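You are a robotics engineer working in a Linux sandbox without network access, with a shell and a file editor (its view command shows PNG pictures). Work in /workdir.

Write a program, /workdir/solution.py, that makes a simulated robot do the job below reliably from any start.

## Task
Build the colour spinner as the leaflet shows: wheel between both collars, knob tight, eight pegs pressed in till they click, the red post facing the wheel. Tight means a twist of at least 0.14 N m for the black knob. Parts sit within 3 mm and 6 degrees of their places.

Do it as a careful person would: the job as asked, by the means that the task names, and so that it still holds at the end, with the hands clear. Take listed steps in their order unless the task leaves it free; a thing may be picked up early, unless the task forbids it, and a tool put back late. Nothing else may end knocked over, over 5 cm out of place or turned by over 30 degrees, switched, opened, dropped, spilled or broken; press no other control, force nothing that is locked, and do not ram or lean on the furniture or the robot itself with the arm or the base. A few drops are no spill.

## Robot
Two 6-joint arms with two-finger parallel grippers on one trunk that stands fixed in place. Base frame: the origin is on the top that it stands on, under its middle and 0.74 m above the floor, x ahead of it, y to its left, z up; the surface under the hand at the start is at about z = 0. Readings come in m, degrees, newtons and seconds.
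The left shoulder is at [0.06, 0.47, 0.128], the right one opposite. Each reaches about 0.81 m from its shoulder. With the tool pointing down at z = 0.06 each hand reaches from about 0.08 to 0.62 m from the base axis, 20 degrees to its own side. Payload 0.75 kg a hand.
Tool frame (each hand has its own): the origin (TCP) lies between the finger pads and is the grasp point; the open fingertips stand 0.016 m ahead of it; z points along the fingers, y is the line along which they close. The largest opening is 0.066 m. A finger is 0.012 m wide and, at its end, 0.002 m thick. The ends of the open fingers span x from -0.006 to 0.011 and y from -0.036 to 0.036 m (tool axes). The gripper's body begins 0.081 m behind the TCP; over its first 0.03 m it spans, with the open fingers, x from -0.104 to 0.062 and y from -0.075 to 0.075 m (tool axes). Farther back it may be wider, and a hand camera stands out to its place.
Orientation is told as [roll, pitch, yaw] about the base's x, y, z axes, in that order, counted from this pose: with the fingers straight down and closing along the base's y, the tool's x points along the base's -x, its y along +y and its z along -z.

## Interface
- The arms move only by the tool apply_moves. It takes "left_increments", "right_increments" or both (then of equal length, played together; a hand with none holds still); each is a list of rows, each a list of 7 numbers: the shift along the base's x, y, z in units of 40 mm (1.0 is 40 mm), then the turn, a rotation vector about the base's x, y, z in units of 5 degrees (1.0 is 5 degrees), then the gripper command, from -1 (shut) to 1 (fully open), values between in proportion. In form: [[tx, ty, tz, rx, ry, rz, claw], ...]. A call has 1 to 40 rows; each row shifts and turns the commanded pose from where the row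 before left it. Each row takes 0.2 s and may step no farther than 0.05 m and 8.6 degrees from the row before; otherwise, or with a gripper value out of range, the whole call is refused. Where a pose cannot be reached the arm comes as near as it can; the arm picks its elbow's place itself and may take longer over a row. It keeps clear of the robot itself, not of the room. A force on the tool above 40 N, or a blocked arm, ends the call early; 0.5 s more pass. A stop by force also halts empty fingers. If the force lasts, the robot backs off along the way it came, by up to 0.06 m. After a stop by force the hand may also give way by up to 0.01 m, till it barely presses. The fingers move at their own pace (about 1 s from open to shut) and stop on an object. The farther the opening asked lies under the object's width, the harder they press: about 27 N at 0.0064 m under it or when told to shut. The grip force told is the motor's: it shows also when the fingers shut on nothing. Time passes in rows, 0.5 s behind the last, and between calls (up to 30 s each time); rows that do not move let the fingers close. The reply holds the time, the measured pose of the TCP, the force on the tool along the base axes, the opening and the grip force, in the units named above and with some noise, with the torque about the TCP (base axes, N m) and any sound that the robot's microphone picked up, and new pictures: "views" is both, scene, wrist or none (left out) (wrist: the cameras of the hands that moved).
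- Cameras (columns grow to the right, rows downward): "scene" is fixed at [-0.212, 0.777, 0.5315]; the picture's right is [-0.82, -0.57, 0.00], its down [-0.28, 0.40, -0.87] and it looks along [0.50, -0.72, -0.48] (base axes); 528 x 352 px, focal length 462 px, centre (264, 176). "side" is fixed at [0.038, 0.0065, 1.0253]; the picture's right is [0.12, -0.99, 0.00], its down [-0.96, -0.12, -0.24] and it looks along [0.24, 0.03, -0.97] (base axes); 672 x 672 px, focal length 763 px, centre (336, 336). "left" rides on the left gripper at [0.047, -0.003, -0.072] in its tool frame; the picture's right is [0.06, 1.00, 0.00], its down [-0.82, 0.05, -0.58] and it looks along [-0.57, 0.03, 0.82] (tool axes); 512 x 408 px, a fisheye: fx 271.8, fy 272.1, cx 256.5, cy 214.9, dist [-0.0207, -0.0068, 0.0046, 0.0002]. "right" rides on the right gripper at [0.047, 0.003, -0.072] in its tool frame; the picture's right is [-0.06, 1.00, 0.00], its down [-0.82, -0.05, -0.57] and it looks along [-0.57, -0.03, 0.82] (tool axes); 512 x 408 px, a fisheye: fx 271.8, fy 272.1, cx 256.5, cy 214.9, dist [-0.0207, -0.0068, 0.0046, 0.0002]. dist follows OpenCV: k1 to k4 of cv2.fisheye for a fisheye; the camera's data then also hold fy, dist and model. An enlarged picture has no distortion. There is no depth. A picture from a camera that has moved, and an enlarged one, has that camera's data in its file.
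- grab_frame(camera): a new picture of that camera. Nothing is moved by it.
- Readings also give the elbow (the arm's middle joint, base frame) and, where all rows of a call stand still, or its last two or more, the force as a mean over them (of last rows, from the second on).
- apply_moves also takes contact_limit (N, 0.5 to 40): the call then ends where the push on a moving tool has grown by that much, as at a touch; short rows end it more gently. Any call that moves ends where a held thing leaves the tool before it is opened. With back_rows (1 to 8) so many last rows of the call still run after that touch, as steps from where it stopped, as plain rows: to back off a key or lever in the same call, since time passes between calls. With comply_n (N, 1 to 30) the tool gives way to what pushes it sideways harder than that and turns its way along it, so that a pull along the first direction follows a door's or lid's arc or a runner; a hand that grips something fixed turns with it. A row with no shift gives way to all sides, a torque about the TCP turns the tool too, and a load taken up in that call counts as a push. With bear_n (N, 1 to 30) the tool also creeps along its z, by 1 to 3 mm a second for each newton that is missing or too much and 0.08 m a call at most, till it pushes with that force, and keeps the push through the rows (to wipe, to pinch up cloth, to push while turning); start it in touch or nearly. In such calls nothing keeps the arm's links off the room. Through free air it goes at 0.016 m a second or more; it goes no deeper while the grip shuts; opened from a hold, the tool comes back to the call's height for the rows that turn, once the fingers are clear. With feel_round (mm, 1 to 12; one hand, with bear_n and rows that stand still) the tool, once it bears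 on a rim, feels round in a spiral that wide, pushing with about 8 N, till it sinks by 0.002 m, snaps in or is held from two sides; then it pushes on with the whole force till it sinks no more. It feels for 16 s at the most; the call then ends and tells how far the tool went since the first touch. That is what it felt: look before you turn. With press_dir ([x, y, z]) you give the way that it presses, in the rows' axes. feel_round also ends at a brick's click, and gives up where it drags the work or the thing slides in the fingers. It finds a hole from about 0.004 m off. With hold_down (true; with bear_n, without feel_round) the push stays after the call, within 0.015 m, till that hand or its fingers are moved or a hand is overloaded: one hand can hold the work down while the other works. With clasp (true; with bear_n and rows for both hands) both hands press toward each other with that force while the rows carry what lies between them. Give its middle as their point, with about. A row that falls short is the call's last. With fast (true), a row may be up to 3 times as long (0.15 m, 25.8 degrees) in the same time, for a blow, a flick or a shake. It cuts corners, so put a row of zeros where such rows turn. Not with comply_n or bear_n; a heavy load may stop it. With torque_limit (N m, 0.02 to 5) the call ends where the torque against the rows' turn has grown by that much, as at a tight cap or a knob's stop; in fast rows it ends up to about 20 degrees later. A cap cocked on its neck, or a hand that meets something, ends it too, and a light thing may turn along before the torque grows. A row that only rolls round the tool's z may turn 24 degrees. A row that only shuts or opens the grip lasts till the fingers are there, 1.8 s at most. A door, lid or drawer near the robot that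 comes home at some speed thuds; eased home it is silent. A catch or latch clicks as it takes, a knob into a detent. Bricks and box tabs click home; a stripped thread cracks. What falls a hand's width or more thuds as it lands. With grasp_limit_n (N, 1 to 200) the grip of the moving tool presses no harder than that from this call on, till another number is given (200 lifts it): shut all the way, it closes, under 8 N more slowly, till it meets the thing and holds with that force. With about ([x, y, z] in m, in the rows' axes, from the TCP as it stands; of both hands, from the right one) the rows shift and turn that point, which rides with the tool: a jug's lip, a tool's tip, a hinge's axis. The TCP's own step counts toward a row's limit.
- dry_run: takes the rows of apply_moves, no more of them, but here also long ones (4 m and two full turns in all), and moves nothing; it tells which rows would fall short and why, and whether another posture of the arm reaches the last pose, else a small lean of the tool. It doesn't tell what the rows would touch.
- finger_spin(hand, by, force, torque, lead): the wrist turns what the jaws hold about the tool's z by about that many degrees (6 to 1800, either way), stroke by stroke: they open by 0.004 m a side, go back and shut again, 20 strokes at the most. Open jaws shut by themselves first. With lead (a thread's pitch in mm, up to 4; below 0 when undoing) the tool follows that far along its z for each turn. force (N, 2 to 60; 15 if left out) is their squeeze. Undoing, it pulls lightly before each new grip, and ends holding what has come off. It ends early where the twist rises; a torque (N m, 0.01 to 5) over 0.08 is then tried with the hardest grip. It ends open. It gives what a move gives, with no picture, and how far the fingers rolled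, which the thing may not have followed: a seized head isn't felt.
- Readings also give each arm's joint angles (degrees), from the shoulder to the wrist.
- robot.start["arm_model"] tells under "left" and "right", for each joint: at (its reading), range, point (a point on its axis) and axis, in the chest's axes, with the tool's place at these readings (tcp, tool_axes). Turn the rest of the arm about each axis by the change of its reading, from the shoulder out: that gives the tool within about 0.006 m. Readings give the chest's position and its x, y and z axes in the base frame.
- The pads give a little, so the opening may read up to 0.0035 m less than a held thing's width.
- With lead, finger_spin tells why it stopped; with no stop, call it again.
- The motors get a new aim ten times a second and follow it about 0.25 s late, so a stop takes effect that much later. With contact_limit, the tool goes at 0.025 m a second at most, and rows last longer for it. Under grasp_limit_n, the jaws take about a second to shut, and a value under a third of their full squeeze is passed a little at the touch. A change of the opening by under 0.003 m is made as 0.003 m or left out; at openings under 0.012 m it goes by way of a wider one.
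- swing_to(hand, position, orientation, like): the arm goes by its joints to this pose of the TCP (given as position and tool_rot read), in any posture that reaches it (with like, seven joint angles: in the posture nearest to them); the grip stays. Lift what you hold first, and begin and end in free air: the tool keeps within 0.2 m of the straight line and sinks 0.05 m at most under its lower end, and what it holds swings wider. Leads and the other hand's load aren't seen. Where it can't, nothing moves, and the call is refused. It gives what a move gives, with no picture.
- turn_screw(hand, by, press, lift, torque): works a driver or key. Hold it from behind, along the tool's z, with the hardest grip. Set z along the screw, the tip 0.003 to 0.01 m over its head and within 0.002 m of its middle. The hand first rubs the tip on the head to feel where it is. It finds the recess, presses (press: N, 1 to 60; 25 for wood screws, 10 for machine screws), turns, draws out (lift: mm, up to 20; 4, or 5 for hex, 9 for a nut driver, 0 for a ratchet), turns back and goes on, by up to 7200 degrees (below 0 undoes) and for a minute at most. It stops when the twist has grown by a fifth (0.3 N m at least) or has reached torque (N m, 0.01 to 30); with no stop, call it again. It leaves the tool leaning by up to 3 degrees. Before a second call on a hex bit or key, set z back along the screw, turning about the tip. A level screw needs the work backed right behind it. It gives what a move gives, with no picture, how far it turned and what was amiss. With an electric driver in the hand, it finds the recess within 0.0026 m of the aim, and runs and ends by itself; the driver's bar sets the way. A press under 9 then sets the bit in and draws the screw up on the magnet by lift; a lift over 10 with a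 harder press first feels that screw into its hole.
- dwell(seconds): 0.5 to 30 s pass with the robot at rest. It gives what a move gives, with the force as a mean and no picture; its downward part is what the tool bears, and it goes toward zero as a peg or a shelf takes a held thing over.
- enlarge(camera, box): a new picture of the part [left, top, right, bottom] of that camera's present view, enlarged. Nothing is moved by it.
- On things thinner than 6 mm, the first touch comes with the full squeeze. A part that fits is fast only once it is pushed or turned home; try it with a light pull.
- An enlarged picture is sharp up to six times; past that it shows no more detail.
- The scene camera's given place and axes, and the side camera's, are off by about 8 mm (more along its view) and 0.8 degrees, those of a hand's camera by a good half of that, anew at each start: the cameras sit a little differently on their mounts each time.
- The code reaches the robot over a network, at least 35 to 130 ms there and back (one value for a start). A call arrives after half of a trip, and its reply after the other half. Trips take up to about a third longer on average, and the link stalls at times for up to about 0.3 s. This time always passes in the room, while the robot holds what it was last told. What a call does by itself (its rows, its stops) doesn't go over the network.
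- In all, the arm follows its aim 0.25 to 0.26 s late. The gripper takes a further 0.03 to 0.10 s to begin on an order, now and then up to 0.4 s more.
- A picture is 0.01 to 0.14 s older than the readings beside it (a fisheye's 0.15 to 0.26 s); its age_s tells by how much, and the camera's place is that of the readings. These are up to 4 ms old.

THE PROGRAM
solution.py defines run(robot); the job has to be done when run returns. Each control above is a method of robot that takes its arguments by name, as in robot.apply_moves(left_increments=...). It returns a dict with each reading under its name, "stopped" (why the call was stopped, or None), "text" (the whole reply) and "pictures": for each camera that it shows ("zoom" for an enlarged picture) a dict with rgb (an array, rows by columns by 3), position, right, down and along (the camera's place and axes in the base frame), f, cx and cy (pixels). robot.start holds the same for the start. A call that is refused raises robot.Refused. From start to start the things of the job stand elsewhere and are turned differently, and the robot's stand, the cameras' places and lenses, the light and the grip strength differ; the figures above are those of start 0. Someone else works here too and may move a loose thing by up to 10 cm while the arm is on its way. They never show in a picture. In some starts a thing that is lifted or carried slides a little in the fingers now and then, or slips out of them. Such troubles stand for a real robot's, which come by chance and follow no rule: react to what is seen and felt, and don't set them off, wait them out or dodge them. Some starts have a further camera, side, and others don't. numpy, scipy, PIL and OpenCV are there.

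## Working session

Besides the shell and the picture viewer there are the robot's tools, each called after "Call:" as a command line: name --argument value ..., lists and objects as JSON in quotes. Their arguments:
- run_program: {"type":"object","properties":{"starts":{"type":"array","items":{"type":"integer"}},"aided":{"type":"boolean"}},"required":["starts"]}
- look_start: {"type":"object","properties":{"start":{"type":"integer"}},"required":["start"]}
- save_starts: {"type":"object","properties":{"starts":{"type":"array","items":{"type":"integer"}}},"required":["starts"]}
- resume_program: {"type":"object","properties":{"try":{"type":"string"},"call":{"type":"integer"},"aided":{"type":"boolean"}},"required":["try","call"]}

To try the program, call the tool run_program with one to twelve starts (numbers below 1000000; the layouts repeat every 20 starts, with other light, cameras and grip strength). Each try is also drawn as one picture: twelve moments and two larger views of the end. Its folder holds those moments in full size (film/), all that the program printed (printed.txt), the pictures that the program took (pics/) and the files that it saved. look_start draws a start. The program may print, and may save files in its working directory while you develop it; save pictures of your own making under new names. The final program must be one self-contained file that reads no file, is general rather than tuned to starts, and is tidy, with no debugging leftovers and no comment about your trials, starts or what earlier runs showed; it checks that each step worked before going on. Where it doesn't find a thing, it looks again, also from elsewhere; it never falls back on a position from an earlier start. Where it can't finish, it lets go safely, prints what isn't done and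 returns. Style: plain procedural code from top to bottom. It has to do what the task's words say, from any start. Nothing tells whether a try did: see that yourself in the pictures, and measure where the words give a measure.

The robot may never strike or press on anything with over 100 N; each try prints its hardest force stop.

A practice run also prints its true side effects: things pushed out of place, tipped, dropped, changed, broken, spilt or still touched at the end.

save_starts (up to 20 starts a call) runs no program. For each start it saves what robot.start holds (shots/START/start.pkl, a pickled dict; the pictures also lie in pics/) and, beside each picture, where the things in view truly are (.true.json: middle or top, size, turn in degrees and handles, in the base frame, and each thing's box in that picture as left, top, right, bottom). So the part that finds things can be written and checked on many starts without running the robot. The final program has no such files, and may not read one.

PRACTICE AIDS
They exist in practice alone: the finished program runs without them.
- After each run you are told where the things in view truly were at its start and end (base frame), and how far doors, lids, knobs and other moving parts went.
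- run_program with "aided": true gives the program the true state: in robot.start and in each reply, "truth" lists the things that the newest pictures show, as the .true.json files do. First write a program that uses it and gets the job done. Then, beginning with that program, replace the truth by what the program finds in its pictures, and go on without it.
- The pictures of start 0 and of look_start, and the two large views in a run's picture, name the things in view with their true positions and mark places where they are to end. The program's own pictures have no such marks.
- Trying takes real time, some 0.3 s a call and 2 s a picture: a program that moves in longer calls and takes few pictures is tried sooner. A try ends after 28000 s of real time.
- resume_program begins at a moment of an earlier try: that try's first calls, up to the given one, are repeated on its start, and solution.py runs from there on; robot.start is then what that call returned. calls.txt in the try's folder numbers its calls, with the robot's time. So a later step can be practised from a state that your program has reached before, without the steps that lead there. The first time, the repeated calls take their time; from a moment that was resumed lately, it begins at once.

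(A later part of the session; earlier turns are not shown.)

```bash
cd /workdir && cat src/g_hands.py
```

```text
# ---------------------------------------------------------------- choosing how to reach

TRAVEL = 0.115   # fingertips and what they carry pass everything at this height
SPREAD = 0.018   # how much wider than a part the fingers open for it
PARKED = {'left': (0.36, 0.38, 0.18), 'right': (0.36, -0.32, 0.18)}


def other(side):
    return 'left' if side == 'right' else 'right'


def azimuth(side, point):
    return heading(point[:2] - SHOULDER[side][:2])


def ease(side, tool):
    """How well the arm can take a pose: 1 is easy, and below 0 it is at a limit."""
    q, span = wanted_joints(side, tool), norm(wrist_offset(side, tool))
    inward = q[0] * (1 if side == 'right' else -1)
    elbow_inward = (ELBOW_OFFSET * np.cos(q[1]) + UPPER_ARM * np.sin(q[1])) * np.sin(inward)
    roll, bend, spin = abs(q[3:] / DEG)
    return min(1, (76 - inward / DEG) / 3, (elbow_inward + 0.035) / 0.025, (0.596 - span) / 0.025, (span - 0.17) / 0.05,
               (bend - 15) / 20, (122 - bend) / 10, (85 - roll) / 20, (168 - spin) / 15) - roll / 400 - spin / 1500


def viewpoint(side, point, nearest=-1):
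    """How well, and from which pose, the hand's camera can look at a point."""
    options = []
    for back, lean in ((-0.04, 0), (0.03, 10), (0.1, 20), (0.17, 25)):
        for yaw in np.arange(-90, 91, 15) * DEG:
            tool = grasp_pose(carry(flat(*point[:2], 0.17, yaw), (-back, 0, 0)), yaw, lean * DEG)
            if back >= nearest:
                options.append((ease(side, tool) - 3 * back - 0.1 * abs(yaw), tool))
    return max(options, key=lambda option: option[0])


def hand_points(opening):
    """Points on the fingers, the gripper's body and its camera, in the tool's frame."""
    levels = np.arange(-80, 17, 4)
    low, high, inner, outer = (np.interp(levels, [-81, -45, -10, 16], marks) for marks in (
        [-31, -23, -10, -1], [28, 26, 14, 9], [8, 6, 2.6, 0], [45, 29, 13.4, 2]))
    finger = np.vstack([np.c_[low + share * (high - low), y, levels] for share in (0, 0.5, 1) for y in (inner, outer)])
    finger = finger / 1000 + [0, opening / 2, 0]
    body = [(x, y, -0.081) for x in np.linspace(-0.104, 0.062, 12) for y in np.linspace(-0.075, 0.075, 11)]
    camera = [(x, y, -0.062) for x in (0.04, 0.055, 0.07) for y in (-0.02, 0, 0.02)]
    return np.vstack([finger, finger * [1, -1, 1], body, camera])


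def obstacles(point):
    """Upright cylinders, as x, y, radius and top, round everything but what stands at this point."""
    found = [(0, 0, 0.06, 1), (*carry(things['base'], SPINDLE)[:2], 0.016, 0.108)]
    standing = [(kind, frame) for kind, frames in job['loose'].items() for frame in frames]
    standing += [('peg', things['wheel'] @ flat(*hole(k))) for k in job['pegs']]
    for kind, frame in standing:
        for body in PARTS[kind]['bodies'] * int(norm(frame[:2, 3] - point[:2]) > 0.008):
            points = carry(frame, body)
            middle = (points.max(0) + points.min(0))[:2] / 2
            found.append((*middle, norm(points[:, :2] - middle, axis=1).max(), points[:, 2].max()))
    return np.array([each for each in found if norm(each[:2] - point[:2]) > 0.008])


def merit(side, tool, hand, around):
    """How well the hand can come down to a pose between the things around it."""
    reach = min(ease(side, tool), ease(side, raised(tool, max(TRAVEL - tool[2, 3], 0.02))))
    if reach < -1:
        return reach - 10
    points = carry(tool, hand)
    beside = norm(points[:, None, :2] - around[:, :2], axis=2) - around[:, 2]
    room = np.maximum(beside, points[:, 2:] - around[:, 3]).min()
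    above = (points[:, 2] - relief(points, 0.003)).min()
    return reach + min(0, room / 0.008 - 1, above / 0.002 - 1)


def grasp(kind, part, yaw, lean):
    """The tool's pose on an upright part."""
    return grasp_pose(part[:3, 3] + carry(flat(0, 0, 0, yaw), PARTS[kind]['grip']), yaw, lean)


def grasps(kind, part, leans=range(0, 46, 5)):
    """For each hand, lean and way round of holding an upright part, the best merit and its yaw."""
    hand, around, best = hand_points(PARTS[kind]['width'] + SPREAD), obstacles(part[:3, 3]), {}
    for side in arms:
        if kind == 'post':
            ways_round = [[heading(part[:, 0])], [heading(-part[:, 0])]]
        else:
            ways_round = [azimuth(side, part[:3, 3]) + np.arange(-75, 76, 15) * DEG]
        for lean in leans:
            for k, yaws in enumerate(ways_round):
                best[side, lean, k] = max((merit(side, grasp(kind, part, yaw, lean * DEG), hand, around), yaw) for yaw in yaws)
    return best


def best_way(kind, taking, putting):
    """The best way to hold a part, given the grasps where it is taken and where it is put."""
    ways = []
    for key in putting:
        merits = taking[key][0], putting[key][0]
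        ways.append(dict(key=key, side=key[0], lean=key[1] * DEG, yaw=taking[key][1], end=putting[key][1], merit=min(merits),
                         worth=min(merits) + 0.2 * max(merits) - abs(key[1] - PARTS[kind]['lean']) / 500))
    return max(ways, key=lambda way: way['worth'])


# ---------------------------------------------------------------- getting about and keeping track

def route(side, goal):
    """The legs that bring the tool over everything to a pose."""
    held, start = arms[side]['held'], true_pose(side)
    height = TRAVEL + 0.016 + (0 if held is None else held['hang'])
    if norm(goal[:2, 3] - start[:2, 3]) < 0.012:
        return [(goal, FAST)]
    legs = [(raised(frame, height - frame[2, 3]), FAST) for frame in (start, goal) if frame[2, 3] < height]
    return legs + [(goal, FAST)]


def settle(goal):
    """The legs that end at a pose always from the same side, so that friction acts alike."""
    start = raised(goal, 0.012)
    start[:3, 3] += 0.005 * goal[:3, 1]
    return [(start, 0.01), (goal, SLOW)]


def park(side):
    goal = grasp_pose(PARKED[side], 0)
    if norm((goal - true_pose(side))[:3, 3]) > 0.02:
        move(side, *route(side, goal))


def view(point, side=None, nearest=-1):
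    """Looks at a point from above, with the hand that gets there best."""
    if side is None:
        side = max(arms, key=lambda side: viewpoint(side, point)[0] - 2 * (arms[side]['held'] is not None))
    park(other(side))
    opening = FULL_OPENING if arms[side]['held'] is None else None
    return look(side, *route(side, viewpoint(side, point, nearest)[1]), opening=opening)


def unhidden(shot, name):
    """The picture without the parts of it where something stands in front of this thing."""
    hiding = [carry(held_pose(side), body) for side, arm in arms.items() if arm['held']
              for body in PARTS[arm['held']['kind']]['bodies']]
    if job['mounted'] and name != 'board':
        bodies = [STACK] + [PEG_BODY + hole(k) for k in job['pegs']] + PARTS['wheel']['bodies'] * (name == 'base')
        hiding += [carry(things['wheel'], body) for body in bodies]
    rest = dict(shot)
    for points in hiding:
        cover_body(rest, points)
    return rest


def tie(name):
    """Once the wheel is on the spindle, the base and the wheel shift together."""
    if job['mounted'] and name != 'board':
        gap = (things['wheel'][:3, 3] - carry(things['base'], SPINDLE))[:2]
        things['base' if name == 'wheel' else 'wheel'][:2, 3] += gap if name == 'wheel' else -gap


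def align_holes(shot):
    """Turns the wheel's pose so that its holes lie on the picture's dark spots."""
    turns = np.arange(-22, 22, 0.5) * DEG
    spots = np.vstack([circle(hole(k), 0.002, 8)[0] for k in range(8)])
    pixels = np.array([project(shot, carry(inv(camera(shot)) @ things['wheel'] @ flat(0, 0, 0, turn), spots)) for turn in turns])
    brightness, visible = sample(shot['tints'], pixels)[..., 2], in_view(shot, pixels)
    if visible.any():
        dark = visible & (brightness < np.median(brightness[visible]) - 1)
        counts = np.convolve(dark.sum(1), np.array([1, 2, 3, 4, 3, 2, 1]) / 16, 'same')
        LOG('   align', '%.1f %.1f' % (turns[np.argmax(counts)] / DEG, counts.max()), np.sort(counts[abs(turns - turns[np.argmax(counts)]) > 5 * DEG])[-1:])  #DEV
        if counts.max() > 3:
            things['wheel'] = things['wheel'] @ flat(0, 0, 0, turns[np.argmax(counts)])


def follow(shot, name):
    """Keeps up with the board, the base or the wheel, which may have shifted a little."""
    loosen(name, 0.0015, *((4 * DEG, 0.0002, 0.2 * DEG) if name == 'wheel' else (0.3 * DEG,)))
    shot.setdefault('marks', [])  #DEV
    shot = unhidden(shot, name)
    if name == 'wheel' and job['mounted']:
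        align_holes(shot)
    found = track(shot, name)
    tie(name)
    return found


def count_sectors(shot):
    """Tells by the sectors' colours which of the wheel's eight holes is which."""
    middles = circle(DISC * UP, 0.048, 8)[0]
    pixels = project(shot, carry(inv(camera(shot)) @ things['wheel'], middles))
    tints, colours = sample(shot['tints'], pixels[None])[0, :, :2], wheel_pattern(*middles.T[:2, None])[0][0, :, :2]
    costs = [np.minimum(norm(tints - np.roll(colours, k, 0), axis=1), 1) @ in_view(shot, pixels) for k in range(8)]
    LOG('sectors', np.array(costs))  #DEV
    if min(costs) < costs[0] - 1:
        things['wheel'] = things['wheel'] @ flat(0, 0, 0, np.argmin(costs) * 45 * DEG)


def locate(name, side=None):
    """Makes sure where the board, the base or the wheel is. Returns the picture that shows it."""
    last = things[name][:3, 3].copy()
    for aside in ((0, 0), (0, -0.1), (0, 0.1), (0.08, 0), (-0.08, 0)):
        shot = view(last[:2] + aside, side)
        found = follow(shot, name)
        if not found and job['mounted'] and name != 'board':
            found = discover(shot, 'wheel', things['wheel'][2, 3], last, 0.14)
            tie('wheel')
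            found = found and (name == 'wheel' or discover(unhidden(shot, name), name, 0, things[name][:3, 3], 0.04))
        elif not found:
            found = discover(shot, name, last[2], last, 0.14)
        if found:
            if name == 'wheel':
                count_sectors(unhidden(shot, name))
            return shot
    raise Trouble(f'the {name} is not to be found')


def in_place(kind, frame):
    """Whether a part at this pose is one of those that are already fitted."""
    if norm(frame[:2, 3] - carry(things['base'], SPINDLE)[:2]) < 0.022:
        return True
    return kind == 'peg' and any(norm((frame[:3, 3] - carry(things['wheel'], hole(k)))[:2]) < 0.012 for k in job['pegs'])


def find(kind):
    """The poses of the loose parts of this kind, looked for first where one was last."""
    for name in [job['left on'].pop(kind, 'board'), 'board', 'base']:
        shot = locate(name)
        job['loose'] = {each: [frame for frame in spot(shot, each, things[name][:3, 3], 0.16) if not in_place(each, frame)]
                        for each in ('collar', 'knob', 'peg', 'post')}
        if job['loose'][kind]:
            return job['loose'][kind]
    raise Trouble(f'no loose {kind} is to be found')


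# ---------------------------------------------------------------- taking and putting

def held_pose(side):
    return true_pose(side) @ arms[side]['held']['pose']


def holding(side):
    arm = arms[side]
    return arm['held'] is not None and abs(arm['opening'] + 0.0015 - PARTS[arm['held']['kind']]['width']) < 0.004


def see_held(shot, side):
    """Measures how the part sits in the fingers."""
    held = arms[side]['held']
    require(holding(side), f'the {held["kind"]} is not in the fingers')
    outline, seen = part_outline(held['kind']), inv(camera(shot)) @ held_pose(side)
    doubt = np.diag([0.002, 0.0007, 0.002, 1 * DEG, 3 * DEG, 5 * DEG if held['kind'] == 'knob' else 0.01])**2
    if held['kind'] == 'wheel':
        doubt = np.diag([0.002, 0.002, 0.002, 2 * DEG, 2 * DEG, 3 * DEG])**2
    fits = [fit_outline(shot, outline, seen, doubt, reaches) for reaches in ((3, 2, 2), (12, 8, 5, 3, 2))]
    shift, _, share, _ = max(fits, key=lambda fit: fit[3])
    if share > 0.5:
        held['pose'] = held['pose'] @ twist(shift)
    LOG('   held', held['kind'], '%.2f' % share, shift[:3] * 1000, shift[3:] / DEG, 'in tool', held['pose'][:3, 3] * 1000, 'world', held_pose(side)[:3, 3] * 1000, held_pose(side)[:2, 2] / DEG)  #DEV
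    require(share > 0.5, f'the {held["kind"]} is not seen in the fingers')


def refit(shot, kind, part, doubt):
    """A standing part's pose in a new picture."""
    if kind == 'wheel':
        require(follow(shot, 'wheel'), 'the wheel is not where it was')
        return things['wheel']
    name = support(part[:3, 3])
    if name:
        place = inv(things[name]) @ part
        follow(shot, name)
        part = things[name] @ place
    part, share = fit_standing(shot, kind, part, doubt)
    LOG('   refit', kind, part[:3, 3] * 1000, '%.2f' % share)  #DEV
    require(share > 0.55, f'the {kind} is not where it was')
    return part


def pick(kind, part, way):
    """Takes a standing part and lifts it a little."""
    side, shape = way['side'], PARTS[kind]
    arm, turn = arms[side], way['yaw'] - heading(part[:, 0])
    LOG('PICK', kind, side, *['%s %.0f' % (k, way[k] / DEG) for k in ('lean', 'yaw', 'end')], '%.2f' % way['merit'])  #DEV

    def goal():
        return grasp(kind, part, heading(part[:, 0]) + turn, way['lean'])

    top = HUB_TOP if kind == 'wheel' else max(body[:, 2].max() for body in shape['bodies'])
    over = top - shape['grip'][2] + 0.012
    park(other(side))
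    shot = look(side, *route(side, raised(goal(), over + 0.02)), (raised(goal(), over), SLOW), opening=shape['width'] + SPREAD)
    part = refit(shot, kind, part, 0.005)
    for _ in range(3):
        shot = look(side, (raised(goal(), over), 0.008), (goal(), SLOW))
        part = refit(shot, kind, part, 0.002)
        LOG('   pick miss', (inv(goal()) @ true_pose(side))[:3, 3] * 1000)  #DEV
        if norm((goal() - true_pose(side))[:3, 3]) < 0.002:
            break
    move(side, opening=0, rest=5)
    job['loose'][kind] = [frame for frame in job['loose'].get(kind, []) if norm((frame - part)[:3, 3]) > 0.012]
    if kind in ('collar', 'peg'):
        part = flat(*part[:3, 3], way['yaw'])
    arm['held'] = dict(kind=kind, pose=inv(true_pose(side)) @ part, hang=shape['grip'][2] + 0.01, way=way)
    arm['held']['pose'][1, 3] = 0
    require(holding(side), f'the fingers missed the {kind}')
    see_held(look(side, (raised(true_pose(side), 0.03), SLOW)), side)


def bearing(side, target):
    """The tool's pose that sets the held part upright at a target."""
    held = arms[side]['held']
    tool = inv(held['pose'])
    turn = heading(target[:, 0]) if held['kind'] == 'post' else held['way']['end'] + 90 * DEG - heading(tool[:, 1])
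    return flat(*target[:3, 3], turn) @ tool


def hover(side, anchor, place, height, tolerance, watcher=None):
    """Holds the part over its place on the anchor. Returns the tool's pose that puts it there."""
    def goal():
        return bearing(side, things[anchor] @ place)

    def check(*legs):
        if watcher:
            move(side, *legs)
        shot = look(watcher) if watcher else look(side, *legs)
        see_held(shot, side)
        require(follow(shot, anchor), f'the {anchor} is not where it was')

    if not watcher:
        park(other(side))
    if norm((goal() - true_pose(side))[:2, 3]) > 0.012:
        check(*route(side, raised(goal(), max(height + 0.02, TRAVEL - (things[anchor] @ place)[2, 3]))))
    for count in range(5):
        check(*settle(raised(goal(), height)))
        miss = carry(flat(0, 0, 0, -arms[side]['held']['way']['end']), (held_pose(side) - things[anchor] @ place)[:3, 3])
        LOG('   hover miss', (miss - height * UP) * 1000)  #DEV
        if norm(miss[:2] * [0.5, 1]) < tolerance * (1 + count / 4):
            break
    return goal()


def feel_round(side):
    """Lets the tool feel round in a small spiral until the part sinks."""
    reply = note(job['robot'].apply_moves(**{side + '_increments': [[0, 0, 0, 0, 0, 0, -1]] * 5},
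                                          bear_n=5, press_dir=[0, 0, -1], feel_round=3))
    lose_aim(side)
    LOG('  BEAR', reply['clock'], true_pose(side)[:3, 3] * 1000, 'part', held_pose(side)[:3, 3] * 1000, arms[side]['force'], SOUND(reply))  #DEV


def lower(side, goal, heights):
    """Lowers the tool by stages to a pose, feeling for the way wherever the part is held up."""
    for height in heights:
        if true_pose(side)[2, 3] - goal[2, 3] > height + 0.002:
            move(side, (raised(goal, height), SLOW), push=0)
        if true_pose(side)[2, 3] - goal[2, 3] > height + 0.004:
            feel_round(side)
            goal = raised(true_pose(side), goal[2, 3] - true_pose(side)[2, 3])
    return true_pose(side)[2, 3] - goal[2, 3]


def let_go(side, rise=0.05):
    """Opens the fingers and lifts the hand."""
    arm = arms[side]
    move(side, opening=min(arm['opening'] + SPREAD, FULL_OPENING), rest=4)
    arm['held'] = None
    move(side, (raised(true_pose(side), rise), 0.008), push=0)
    regain_aim(side)
```

```bash
cd /workdir && cat src/h_steps.py; cat dev.py show.py pegstat.py ed.py
```

```text
# ---------------------------------------------------------------- the steps

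COLLAR_SEAT, WHEEL_SEAT = flat(*SPINDLE[:2], BASE_TOP), flat(*SPINDLE[:2], BASE_TOP + 0.012)
TOP_COLLAR_SEAT, KNOB_SEAT = flat(0, 0, HUB_TOP), flat(0, 0, HUB_TOP + 0.012)
POST_SEAT = flat(*SOCKET - 0.006 * UP, np.pi)
STACK = lathe((DISC, HUB_RADIUS), (0.071, HUB_RADIUS))
SPINDLE_SHOULDER = 0.080
STROKE = 140  # degrees to either side


def survey():
    """Finds the board, the wheel and the base, and sees each from three sides to calibrate the arms."""
    for side, name, floor, centre in (('right', 'board', 0, (0.31, -0.17)), ('left', 'wheel', TRAY_FLOOR, (0.33, 0.36)),
                                      ('left', 'base', 0, (0.31, 0.12))):
        for aside in ((0, 0), (0, -0.09), (0, 0.07), (0.06, 0)):
            point = np.add(centre, aside)
            shot = look(side, (grasp_pose((*point, 0.27), 0, -6 * DEG), FAST), opening=FULL_OPENING)
            if shot and discover(shot, name, floor, point, 0.2):
                break
        require(name in things, f'the {name} is not to be found')
        point = things[name][:3, 3]
        for turn, lean, height in ((-35, 10, 0.16), (45, 15, 0.14)):
            yaw = turn * DEG + 0.5 * azimuth(side, point)
            tool = grasp_pose(carry(flat(*point, yaw), (0.01, 0, height)), yaw, lean * DEG * (name != 'base'))
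            loosen(name, 0.0003, 0.1 * DEG)
            track(look(side, (tool, FAST)), name)


def relays(kind):
    """Places where a part can be set down to be taken anew, each with the thing that it is on."""
    if kind == 'post':
        return [('board', flat(*POST_PLACE, k * 90 * DEG)) for k in range(4)]
    if job['mounted']:
        return [('wheel', flat(0, 0, DISC, (k + 0.5) * 45 * DEG) @ flat(0.054, 0)) for k in (1, 2, 3, 6, 7)]
    return [('base', flat(*SPINDLE[:2], BASE_TOP, k * 60 * DEG) @ flat(0.06, 0)) for k in range(1, 6)]


def put_down(side, anchor, place):
    """Stands the held part on a place from where it can be taken again."""
    kind = arms[side]['held']['kind']
    if kind == 'post':
        lower(side, hover(side, anchor, place, 0.017, 0.0007), [0.004, 0])
    else:
        move(side, (hover(side, anchor, place, 0.012, 0.003), SLOW), push=0)
    let_go(side)
    job['left on'][kind] = anchor


def fetch(kind, putting):
    """Gets a part into a hand that can take one of these grasps at its place. Returns that hand."""
    for side, arm in arms.items():
        if arm['held']:
            way = arm['held']['way']
            if putting.get(way['key'], (-1,))[0] > -0.1:
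                way['end'] = putting[way['key']][1]
                return side
            set_aside(side)
    for _ in range(2):
        part = things['wheel'] if kind == 'wheel' else min(find(kind), key=lambda frame: norm(frame[:3, 3] - SHOULDER['right']))
        taking = grasps(kind, part)
        way, detours = best_way(kind, taking, putting), []
        if way['merit'] < 0.4 and kind != 'wheel':
            for relay in relays(kind):
                between = grasps(kind, things[relay[0]] @ relay[1])
                first, second = best_way(kind, taking, between), best_way(kind, between, putting)
                detours.append((min(first['merit'], second['merit']), first, relay))
        best = max(detours, key=lambda detour: detour[0], default=(-np.inf,))
        if best[0] < way['merit'] + 0.1:
            require(way['merit'] > -0.1, f'the {kind} is out of reach')
            pick(kind, part, way)
            return way['side']
        require(best[0] > -0.1, f'the {kind} is out of reach')
        pick(kind, part, best[1])
        put_down(best[1]['side'], *best[2])
    raise Trouble(f'the {kind} is still out of reach')


def set_aside(side):
    """Stands the held part on the place that this hand reaches best."""
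    kind, way = arms[side]['held']['kind'], arms[side]['held']['way']
    (_, way['end']), relay = max(((grasps(kind, things[anchor] @ place)[way['key']], (anchor, place))
                                  for anchor, place in relays(kind)), key=lambda option: option[0])
    put_down(side, *relay)


def thread_on(side, anchor, place, watcher=None):
    """Slides the held collar or wheel down the spindle to its place."""
    to_shoulder = things['base'][2, 3] + SPINDLE_SHOULDER - (things[anchor] @ place)[2, 3]
    goal = hover(side, anchor, place, to_shoulder + 0.018, 0.0008, watcher)
    left = lower(side, goal, [to_shoulder - 0.006, 0.001])
    require(left < to_shoulder - 0.003, 'the part does not go over the spindle')


def stands_at(kind, anchor, place, side=None):
    """Looks whether a part of this kind stands at a place on the anchor."""
    shot = locate(anchor, side)
    target = things[anchor] @ place
    found, share = fit_standing(shot, kind, target, 0.001, 0.002)
    LOG('   seated', kind, (found - target)[:3, 3] * 1000, '%.2f' % share, '%.2f' % coloured(shot, kind, found))  #DEV
    return share > 0.45 and coloured(shot, kind, found) > 0.25 and norm((found - target)[:3, 3]) < 0.003


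def add_collar(anchor, place):
    if not stands_at('collar', anchor, place, 'right'):
        side = fetch('collar', grasps('collar', things[anchor] @ place))
        thread_on(side, anchor, place)
        let_go(side)
        require(stands_at('collar', anchor, place, side), 'the collar is not seated')


def wheel_is_on():
    locate('base', 'left')
    if not arms['left']['held']:
        locate('wheel', 'left')
    return norm(things['wheel'][:3, 3] - (things['base'] @ WHEEL_SEAT)[:3, 3]) < 0.003


def add_wheel():
    if not wheel_is_on():
        side = fetch('wheel', grasps('wheel', things['base'] @ WHEEL_SEAT, [0]))
        watcher = other(side)
        move(watcher, *route(watcher, viewpoint(watcher, carry(things['base'], SPINDLE), 0.15)[1]), opening=FULL_OPENING)
        thread_on(side, 'base', WHEEL_SEAT, watcher)
        things['wheel'] = flat(*(things['base'] @ WHEEL_SEAT)[:3, 3], heading(held_pose(side)[:, 0]))
        forget('wheel')
        let_go(side, 0.09)
        require(wheel_is_on(), 'the wheel is not seated')
    job['mounted'] = True


def screw_down(side):
    """Turns the held knob, stroke by stroke, to its stop. It is pressed so that the base stays put."""
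    arm, centre = arms[side], (things['wheel'] @ raised(KNOB_SEAT, 0.005))[:3, 3]
    ahead = azimuth(side, centre)

    def at(turn):
        return grasp('knob', flat(*centre), ahead + turn * DEG, 0), FAST

    def present():
        return wrap(heading(true_pose(side)[:, 1]) - 90 * DEG - ahead) / DEG

    for stroke in range(16):
        push = 12 if stroke else 4
        move(side, at(present()), push=push, rest=2)
        reply = move(side, *map(at, np.linspace(present(), -STROKE, 9)[1:]), push=push, torque_limit=0.3)
        if reply['stopped']:
            move(side, (at(present() - 12)[0], SLOW), push=16)
        twisting = np.mean([move(side, push=push, rest=1)[side + '_moment'][2] for _ in range(1 + 2 * bool(reply['stopped']))])
        LOG('  STROKE', stroke, '%.2f' % twisting, held_pose(side)[:3, 3] * 1000); TRUTH(side, ('knob', 'base')) if reply['stopped'] or stroke == 0 else 0  #DEV
        move(side, at(present()), push=0, rest=1)
        if reply['stopped'] and twisting > 0.3:
            return True
        move(side, opening=0.044, rest=3)
        move(side, *map(at, np.linspace(present(), STROKE, 9)[1:]), push=0)
        move(side, opening=0, rest=4)
        if not holding(side):
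            break
    return False


def add_knob():
    locate('wheel', 'left')
    side = fetch('knob', grasps('knob', things['wheel'] @ KNOB_SEAT, [0]))
    goal = hover(side, 'wheel', KNOB_SEAT, 0.018, 0.0006)
    move(side, (raised(goal, 0.005), SLOW), push=0)
    tight = screw_down(side)
    let_go(side)
    require(tight and stands_at('knob', 'wheel', KNOB_SEAT, side), 'the knob is not tight')


def off_station(side, number):
    """How far the wheel has to turn anticlockwise to bring this hole nearest to an arm's shoulder."""
    wheel = things['wheel']
    return wrap(heading(SHOULDER[side] - wheel[:3, 3]) - heading(wheel[:, 0]) - number * 45 * DEG)


def next_hole(side):
    return min((k for k in range(8) if k not in job['pegs']), key=lambda k: abs(off_station(side, k)))


def turn_wheel(side):
    """Turns the wheel on by one hole, with the nearest fitted peg between the open fingers."""
    number = min(job['pegs'], key=lambda k: abs(off_station(side, k)))
    turn = off_station(side, number - 1)
    options = grasps('peg', things['wheel'] @ flat(0, 0, 0, turn) @ flat(*hole(number)), range(15, 46, 5))
    lean = max((key for key in options if key[0] == side), key=lambda key: options[key][0] - key[1] / 300)[1] * DEG

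    def at(share, height):
        peg = things['wheel'] @ flat(0, 0, 0, share * turn) @ flat(*hole(number) + height * UP)
        return grasp('peg', peg, azimuth(side, peg[:3, 3]), lean)

    LOG('TURN', side, turn / DEG, lean / DEG)  #DEV
    park(other(side))
    shot = look(side, *route(side, at(0, 0.04)), (at(0, 0.03), SLOW), opening=PARTS['peg']['width'] + 0.008)
    require(follow(shot, 'wheel'), 'the wheel is not where it was')
    move(side, *[(at(share, 0.004), 0.006) for share in np.linspace(0, 1.07, 7)], push=0, rest=2)
    move(side, (at(1, 0.04), 0.008), push=0)
    things['wheel'] = things['wheel'] @ flat(0, 0, 0, turn)


def press_in(side, goal, short, sweep):
    """Sets the held peg's pin down a little short of its hole, draws it over the hole and presses.

    Returns whether the peg snapped in.
    """
    job['snapped'], start = False, true_pose(side)
    ahead = flat(0, 0, 0, arms[side]['held']['way']['end'])[:3, 0]
    landing = pose(ahead * (ahead @ (goal - start)[:3, 3] - short) + UP * (goal[2, 3] + 0.005 - start[2, 3])) @ start
    keep_lead(side)
    move(side, (landing, 0.003), push=0)
    LOG('  LAND', short * 1000, sweep * 1000, carry(flat(0, 0, 0, -heading(ahead)), (true_pose(side) - goal)[:3, 3]) * 1000, arms[side]['force'])  #DEV
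    if sweep:
        wrist = pose((0, 0, -HAND))
        move(side, (raised(landing @ wrist @ pose(turn=(0, -sweep / HAND, 0)) @ inv(wrist), -0.003), 0.001), push=0)
        LOG('  SWEPT', carry(flat(0, 0, 0, -heading(ahead)), (true_pose(side) - goal)[:3, 3]) * 1000, arms[side]['force'])  #DEV
    seat = raised(true_pose(side), (goal - true_pose(side))[2, 3])
    for push in (4, 8, 12, 15, 18):
        move(side, (seat, SLOW), push=push, rest=1)
        LOG('  PRESS', push, carry(flat(0, 0, 0, -heading(ahead)), (true_pose(side) - goal)[:3, 3]) * 1000, arms[side]['force'], job['snapped'])  #DEV
        if job['snapped'] or (push > 4 and (true_pose(side) - seat)[2, 3] > 0.0053):
            break
    move(side, (raised(true_pose(side), 0.001), SLOW), push=0, rest=1)
    return job['snapped']


def add_peg():
    side = 'right'
    for _ in range(8):
        locate('wheel', side)
        if abs(off_station(side, next_hole(side))) < 25 * DEG or arms[side]['held']:
            break
        turn_wheel(side)
    number = next_hole(side)
    place = flat(*hole(number))
    fetch('peg', {key: value for key, value in grasps('peg', things['wheel'] @ place).items() if key[0] == side})
    for count, short in enumerate((0.0006, 0.0016, -0.0004, 0.0006, 0.0026)):
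        sweep = 0.005 * ((len(job['pegs']) + count) % 2)
        if press_in(side, hover(side, 'wheel', place, 0.018, 0.0006), 0.0024 if sweep else short, sweep):
            job['pegs'].append(number)
            LOG('SNAP', count, sweep); see_held(shot := look(side), side); follow(shot, 'wheel'); LOG('RESIDUAL', carry(flat(0, 0, 0, -arms[side]['held']['way']['end']), (held_pose(side) - things['wheel'] @ place)[:3, 3]) * 1000)  #DEV
            let_go(side)
            return
        move(side, (raised(true_pose(side), 0.015), SLOW), push=0)
        regain_aim(side)
    raise Trouble('the peg does not snap in')


def add_post():
    if not stands_at('post', 'base', POST_SEAT):
        side = fetch('post', {key: value for key, value in grasps('post', things['base'] @ POST_SEAT).items() if key[2] == 0})
        goal = hover(side, 'base', POST_SEAT, 0.023, 0.0007)
        require(lower(side, goal, [0.008]) < 0.012, 'the post does not enter its socket')
        for push in (8, 14, 20, 26):
            move(side, (goal, SLOW), push=push, rest=2)
            LOG('  PRESS', push, (true_pose(side) - goal)[:3, 3] * 1000, arms[side]['force']); TRUTH(side, 'post')  #DEV
        move(side, (true_pose(side), SLOW), push=0, rest=1)
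        let_go(side)
        require(stands_at('post', 'base', POST_SEAT, side), 'the post is not seated')


STEPS = [('finding the parts', survey),
         ('the lower collar', lambda: add_collar('base', COLLAR_SEAT)),
         ('the wheel', add_wheel),
         ('the upper collar', lambda: add_collar('wheel', TOP_COLLAR_SEAT)),
         ('the knob', add_knob),
         *[(f'peg {count}', add_peg) for count in range(1, 9)],
         ('the red post', add_post)]


def recover():
    """Brings both hands up into free air, open unless they hold a part."""
    for side, arm in arms.items():
        if not holding(side):
            arm['held'] = None
            move(side, opening=min(max(arm['opening'], 0.012) + SPREAD, FULL_OPENING), rest=3)
        rise = TRAVEL + 0.016 + (arm['held']['hang'] if arm['held'] else 0) - true_pose(side)[2, 3]
        if rise > 0:
            move(side, (raised(true_pose(side), rise), 0.008), push=0)
        regain_aim(side)


def attempt(step):
    """Tries a step several times. Returns whether it got done."""
    for count in range(5):
        try:
            if count:
                recover()
            step()
            return True
        except (Trouble, job['robot'].Refused) as trouble:
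            print(f'Trying again: {trouble}.')
            LOG('TROUBLE', trouble)  #DEV
    return False


def run(robot):
    begin(robot)
    job['robot'] = COUNTED(robot)  #DEV
    job.update({'done': 0, 'mounted': False, 'pegs': [], 'loose': {}, 'left on': {}})
    if STATE: RESTORE(robot)  #DEV
    for side in arms:
        regain_aim(side)
    CHECK(job['done'])  #DEV
    while job['done'] < len(STEPS) and attempt(STEPS[job['done']][1]):
        job['done'] += 1
        CHECK(job['done'])  #DEV
    FLUSH()  #DEV
    for side in arms:
        park(side)
    missing = [name for name, _ in STEPS[job['done']:]]
    print('Not done: ' + ', '.join(missing) + '.' if missing else 'The colour spinner is built.')
import sys,types,pickle,numpy as np,cv2,glob
from mont import mont
np.set_printoptions(precision=2,suppress=True,linewidth=220)
def source(): return ''.join(open(f).read() for f in sorted(glob.glob('/workdir/src/*.py')))
S=types.ModuleType('S'); S.DEBUG=None
open('/tmp/S.py','w').write(source())
exec(compile(source(),'/tmp/S.py','exec'),S.__dict__)
globals().update({k:v for k,v in S.__dict__.items() if not k.startswith('__')})
def dbg(shot,frame,points,visible,hits): shot.setdefault('marks',[]).append((S.project(shot,S.carry(frame,points)),visible,hits))
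S.DEBUG=dbg; S.LOG=print; S.KEEP=lambda *a:0
def drawn(shot,s=2,last=None,gamma=.7):
    im=cv2.resize(np.clip(255*(shot['plain'][:,:,::-1]/200.)**gamma,0,255).astype(np.uint8),None,fx=s,fy=s,interpolation=cv2.INTER_CUBIC)
    for uv,vis,hit in shot.get('marks',[])[-last if last else 0:]:
        for u,v,h in zip(uv,vis,hit): cv2.circle(im,tuple(int(c) for c in np.clip(((u+.5)*s-.5)*16,-1e5,1e5)),16,(0,255,0) if h else (0,0,255) if v else (255,128,0),-1,cv2.LINE_AA,4)
    return im
def dataset(st,run='006'):
    out,pics,tr=pickle.load(open(f'/workdir/runs/{run}_start{st}/data.pkl','rb')); V=[]
    for h,d,png,r,cmd in pics:
        d=dict(d); d['rgb']=cv2.imdecode(png,1)[:,:,::-1].copy(); d['h']=h; d['r']=r; d['cmd']=cmd; V.append(S.prepared(d))
    return V,tr
def rundir(run,st): return glob.glob(f'/workdir/runs/{int(run):03d}_start{st}')[0]
def getshot(run,st,n):
    d=pickle.load(open(f'{rundir(run,st)}/shot{n:03d}.pkl','rb')); d['rgb']=cv2.imdecode(d['png'],1)[:,:,::-1].copy(); return S.prepared(d)
def replay(run,st,n):
    sh=getshot(run,st,n); side,P,a,t=sh['state']; S.job['doubt']=P; S.arms.clear(); S.arms.update(a); S.things.clear(); S.things.update(t); sh['marks']=[]; S.job.update(sh.get('job',{}))
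    arm=a[side]
    if arm['mount'] is None: S.calibrate_fingers(side,sh)
    sh.update(side=side,reading=arm['reading'])
    for patch in S.finger_patches(arm['opening']): S.cover(sh,S.carry(inv(arm['mount']),patch))
    return sh
STS=[0,1,2,3,5,6,9,10,13,16]
def replies(run,st):
    f=open(rundir(run,st)+'/replies.pkl','rb'); R=[]
    while True:
        try: R.append(pickle.load(f))
        except EOFError: return R
# show.py run start n1,n2,... [cols size last box]
from dev import *
run,st=sys.argv[1:3]; ns=[int(v) for v in sys.argv[3].split(',')]; a=sys.argv[4:]+['']*4
cols=int(a[0] or 3); size=int(a[1] or 660); last=int(a[2] or 1); box=[int(v) for v in a[3].split(',')] if a[3] else [0,0,512,408]
s=max(2,int(np.ceil(size/(box[2]-box[0])))); I=[]
for n in ns:
    sh=getshot(run,st,n)
    if last<0: sh['marks']=[]
    im=drawn(sh,s,max(last,0))[box[1]*s:box[3]*s,box[0]*s:box[2]*s].copy(); cv2.putText(im,str(n),(5,30),0,1,(0,255,255),2); I.append(im)
mont(I,'v/a.png',cols,size)
import re,glob,sys,numpy as np
np.set_printoptions(precision=1,suppress=True,linewidth=200)
A=lambda s: np.array(s.split(),float)
run=sys.argv[1]; verbose=len(sys.argv)>2; rows=[]
for d in sorted(glob.glob(f'/workdir/runs/{run}_start*'),key=lambda d:int(d.split('start')[1])):
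    st=d.split('start')[1]; t=open(d+'/log.txt').read(); s=''
    parts=t.split('  LAND ')
    for before,p in zip(parts,parts[1:]):
        m=re.match(r'(\S+) (\S+) \[(.*?)\]',p); pr=re.findall(r'PRESS (\d+) \[(.*?)\] \[(.*?)\] (\w+)',p)
        if not pr: continue
        hv=A(re.findall(r'hover miss \[(.*?)\]',before)[-1]); sw=re.search(r'SWEPT \[(.*?)\]',p); res=re.search(r'RESIDUAL \[(.*?)\]',p)
        ok=pr[-1][3]=='True'; rows.append((st,float(m[1]),float(m[2]),hv,A(m[3]),A(sw[1]) if sw else None,int(pr[-1][0]),A(pr[-1][1]),ok,A(res[1]) if res else None))
        s+=('B' if sw else 'a')+('+' if ok else '-')+' '
        if verbose and st in sys.argv[2:]: print('  ',*rows[-1])
    R=[r[9] for r in rows if r[0]==st and r[9] is not None]
    print(st,s,'residual',np.median(R,0) if R else '')
for sw in (0,5):
    r=[x for x in rows if (x[2]>0)==(sw>0)]; print('sweep',sw,sum(x[8] for x in r),len(r))
def sub(f,a,b,n=1):
    f='/workdir/src/'+f; s=open(f).read(); assert s.count(a)>=1,(f,a); open(f,'w').write(s.replace(a,b) if n==0 else s.replace(a,b,n))
def between(f,a,b,new):
    f='/workdir/src/'+f; s=open(f).read(); i=s.index(a); j=s.index(b,i); open(f,'w').write(s[:i]+new+s[j:])
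```

```bash
cd /workdir && for s in 1 2 3 4 5 6 7 8 10 11 14 17; do echo "=== $s"; grep -n -E "^(CHECK|TROUBLE|STOP|SHORT|SNAP)" runs/023_start$s/log.txt | cut -c1-110 | tr '\n' ';' | sed 's/ call / c/g; s/CHECK/C/g; s/TROUBLE/T/g' | cut -c1-1500; echo; done
```

```text
=== 1
1:C 0 c2;31:C 1 c11;80:C 2 c27;135:C 3 c49;188:T the collar is not seated;197:C 4 c66;351:STOP stopped in row 36 (left hand): the torque grew by the amount asked; the commanded pose is now the mea;368:C 5 c173;423:SNAP 0 0.0;432:C 6 c191;493:SNAP 0 0.005;502:C 7 c212;582:SNAP 1 0.005;591:C 8 c240;656:SNAP 0 0.005;665:C 9 c262;698:T no loose peg is to be found;726:T no loose peg is to be found;750:T no loose peg is to be found;775:T no loose peg is to be found;799:T no loose peg is to be found;

=== 2
1:C 0 c2;31:C 1 c11;96:C 2 c29;151:C 3 c51;205:C 4 c65;354:STOP stopped in row 13 (left hand): the torque grew by the amount asked; the commanded pose is now the mea;371:C 5 c171;433:SNAP 0 0.0;437:T the peg is not seen in the fingers;467:SNAP 0 0.005;476:C 6 c202;621:SNAP 0 0.0;630:C 7 c250;803:SNAP 1 0.0;812:C 8 c307;964:SNAP 0 0.0;968:T the peg is not seen in the fingers;1008:T the peg is not where it was;1156:SNAP 0 0.005;1160:T the peg is not seen in the fingers;1200:T the peg is not where it was;1362:SNAP 0 0.0;1366:T the peg is not seen in the fingers;

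=== 3
1:C 0 c2;34:C 1 c12;87:C 2 c28;132:C 3 c47;185:C 4 c61;333:STOP stopped in row 12 (left hand): the torque grew by the amount asked; the commanded pose is now the mea;350:C 5 c167;405:SNAP 0 0.0;414:C 6 c185;469:SNAP 0 0.005;478:C 7 c203;548:SNAP 0 0.0;557:C 8 c227;626:SNAP 0 0.005;635:C 9 c249;690:SNAP 0 0.0;698:C 10 c268;737:T no loose peg is to be found;835:SNAP 1 0.0;844:C 11 c311;909:SNAP 0 0.0;918:C 12 c333;978:T no loose peg is to be found;1028:T no loose peg is to be found;1062:T no loose peg is to be found;1093:T no loose peg is to be found;1124:T no loose peg is to be found;

=== 4
1:C 0 c2;31:C 1 c11;79:C 2 c26;126:C 3 c48;190:C 4 c64;343:STOP stopped in row 15 (left hand): the torque grew by the amount asked; the commanded pose is now the mea;360:C 5 c171;432:SNAP 0 0.0;441:C 6 c192;502:SNAP 0 0.005;511:C 7 c211;581:SNAP 0 0.0;590:C 8 c233;629:STOP stopped in row 6 (right hand): the held thing left the tool; the commanded pose is now the measured o;630:T the right arm was stopped;683:SNAP 0 0.005;692:C 9 c265;769:SNAP 0 0.0;778:C 10 c289;869:SNAP 0 0.005;878:C 11 c316;975:SNAP 1 0.005;979:T the peg is not seen in the fingers;1116:T the peg does not snap in;1228:SNAP 2 0.005;1232:T the peg is not seen in the fingers;

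=== 5
1:C 0 c2;31:C 1 c11;53:T the collar is not where it was;103:C 2 c32;156:C 3 c56;214:C 4 c72;368:STOP stopped in row 12 (left hand): the torque grew by the amount asked; the commanded pose is now the mea;385:C 5 c179;446:SNAP 0 0.0;455:C 6 c198;522:SNAP 0 0.005;531:C 7 c220;599:SNAP 0 0.0;608:C 8 c241;679:SNAP 0 0.005;688:C 9 c264;759:SNAP 0 0.0;768:C 10 c287;837:SNAP 0 0.005;846:C 11 c310;961:SNAP 1 0.005;970:C 12 c345;1015:T no loose peg is to be found;1052:T no loose peg is to be found;1090:T the peg is out of reach;1128:T no loose peg is to be found;1184:SNAP 0 0.005;1193:C 13 c411;1258:T the post is not seated;1281:T no loose post is to be found;1304:T no loose post is to be found;1327:T no loose post is to be found;1349:T no loose post is to be found;

=== 6
1:C 0 c2;34:T the base is not to be found;67:T the base is not to be found;100:T the base is not to be found;133:T the base is not to be found;166:T the base is not to be found;

=== 7
1:C 0 c2;31:C 1 c11;92:C 2 c29;119:T the wheel is not seen in the fingers;139:T the wheel is not seen in the fingers;159:T the wheel is not seen in the fingers;179:T the wheel is not seen in the fingers;199:T the wheel is not seen in the fingers;

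=== 8
1:C 0 c2;31:C 1 c11;90:C 2 c27;135:C 3 c46;194:C 4 c61;353:STOP stopped in row 9 (left hand): the torque grew by the amount asked; the commanded pose is now the meas;370:C 5 c161;432:SNAP 0 0.0;441:C 6 c180;603:SNAP 4 0.005;612:C 7 c233;677:SNAP 0 0.0;686:C 8 c254;758:SNAP 0 0.005;762:T the peg is not seen in the fingers;862:SNAP 3 0.005;871:C 9 c315;1140:SNAP 4 0.005;1149:C 10 c401;1239:SNAP 0 0.0;1248:C 11 c429;1354:SNAP 1 0.0;1363:C 12 c462;

=== 10
1:C 0 c2;34:C 1 c12;83:C 2 c27;128:C 3 c46;187:C 4 c61;341:STOP stopped in row 12 (left hand): the torque grew by the amount asked; the commanded pose is now the mea;358:C 5 c168;473:SNAP 2 0.0;482:C 6 c204;547:SNAP 0 0.005;556:C 7 c225;620:SNAP 0 0.0;629:C 8 c246;694:SNAP 0 0.005;703:C 9 c268;738:T no loose peg is to be found;764:T no loose peg is to be found;790:T no loose peg is to be found;822:T the peg is not where it was;848:T no loose peg is to be found;

=== 11
1:C 0 c2;31:C 1 c11;79:C 2 c26;130:C 3 c47;189:C 4 c62;357:STOP stopped in row 15 (left hand): the torque grew by the amount asked; the commanded pose is now the mea;370:STOP stopped in row 3 (left hand): the torque grew by the amount asked; the commanded pose is now the meas;383:STOP stopped in row 3 (left hand): the torque grew by the amount asked; the commanded pose is now the meas;400:C 5 c195;471:SNAP 1 0.005;475:T the peg is not seen in the fingers;505:SNAP 0 0.005;509:T the peg is not seen in the fingers;537:SNAP 0 0.0;541:T the peg is not seen in the fingers;578:T the peg is not where it was;721:SNAP 0 0.005;725:T the peg is not seen in the fingers;

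=== 14
1:C 0 c2;37:C 1 c13;86:C 2 c27;108:STOP stopped in row 4 (left hand): the held thing left the tool; the commanded pose is now the measured on;109:T the left arm was stopped;174:C 3 c64;234:C 4 c79;356:STOP stopped in row 15 (right hand): the torque grew by the amount asked; the commanded pose is now the me;374:C 5 c176;449:SNAP 1 0.005;453:T the peg is not seen in the fingers;487:SNAP 0 0.005;491:T the peg is not seen in the fingers;523:SNAP 0 0.0;527:T the peg is not seen in the fingers;646:T the peg does not snap in;680:SNAP 0 0.005;684:T the peg is not seen in the fingers;

=== 17
1:C 0 c2;31:C 1 c11;85:C 2 c28;130:C 3 c47;183:C 4 c61;337:STOP stopped in row 12 (left hand): the torque grew by the amount asked; the commanded pose is now the mea;354:C 5 c168;403:SNAP 0 0.0;412:C 6 c185;521:SNAP 2 0.005;530:C 7 c222;642:SNAP 2 0.0;651:C 8 c259;716:SNAP 0 0.005;720:T the peg is not seen in the fingers;748:SNAP 0 0.0;757:C 9 c292;924:SHORT clock: 862.0;947:T the right arm fell short;950:SHORT clock: 867.5;972:T the right arm fell short;979:SHORT clock: 872.8;1001:T the right arm fell short;1004:SHORT clock: 878.3;1026:T the right arm fell short;1033:SHORT clock: 883.6;1055:T the right arm fell short;
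```

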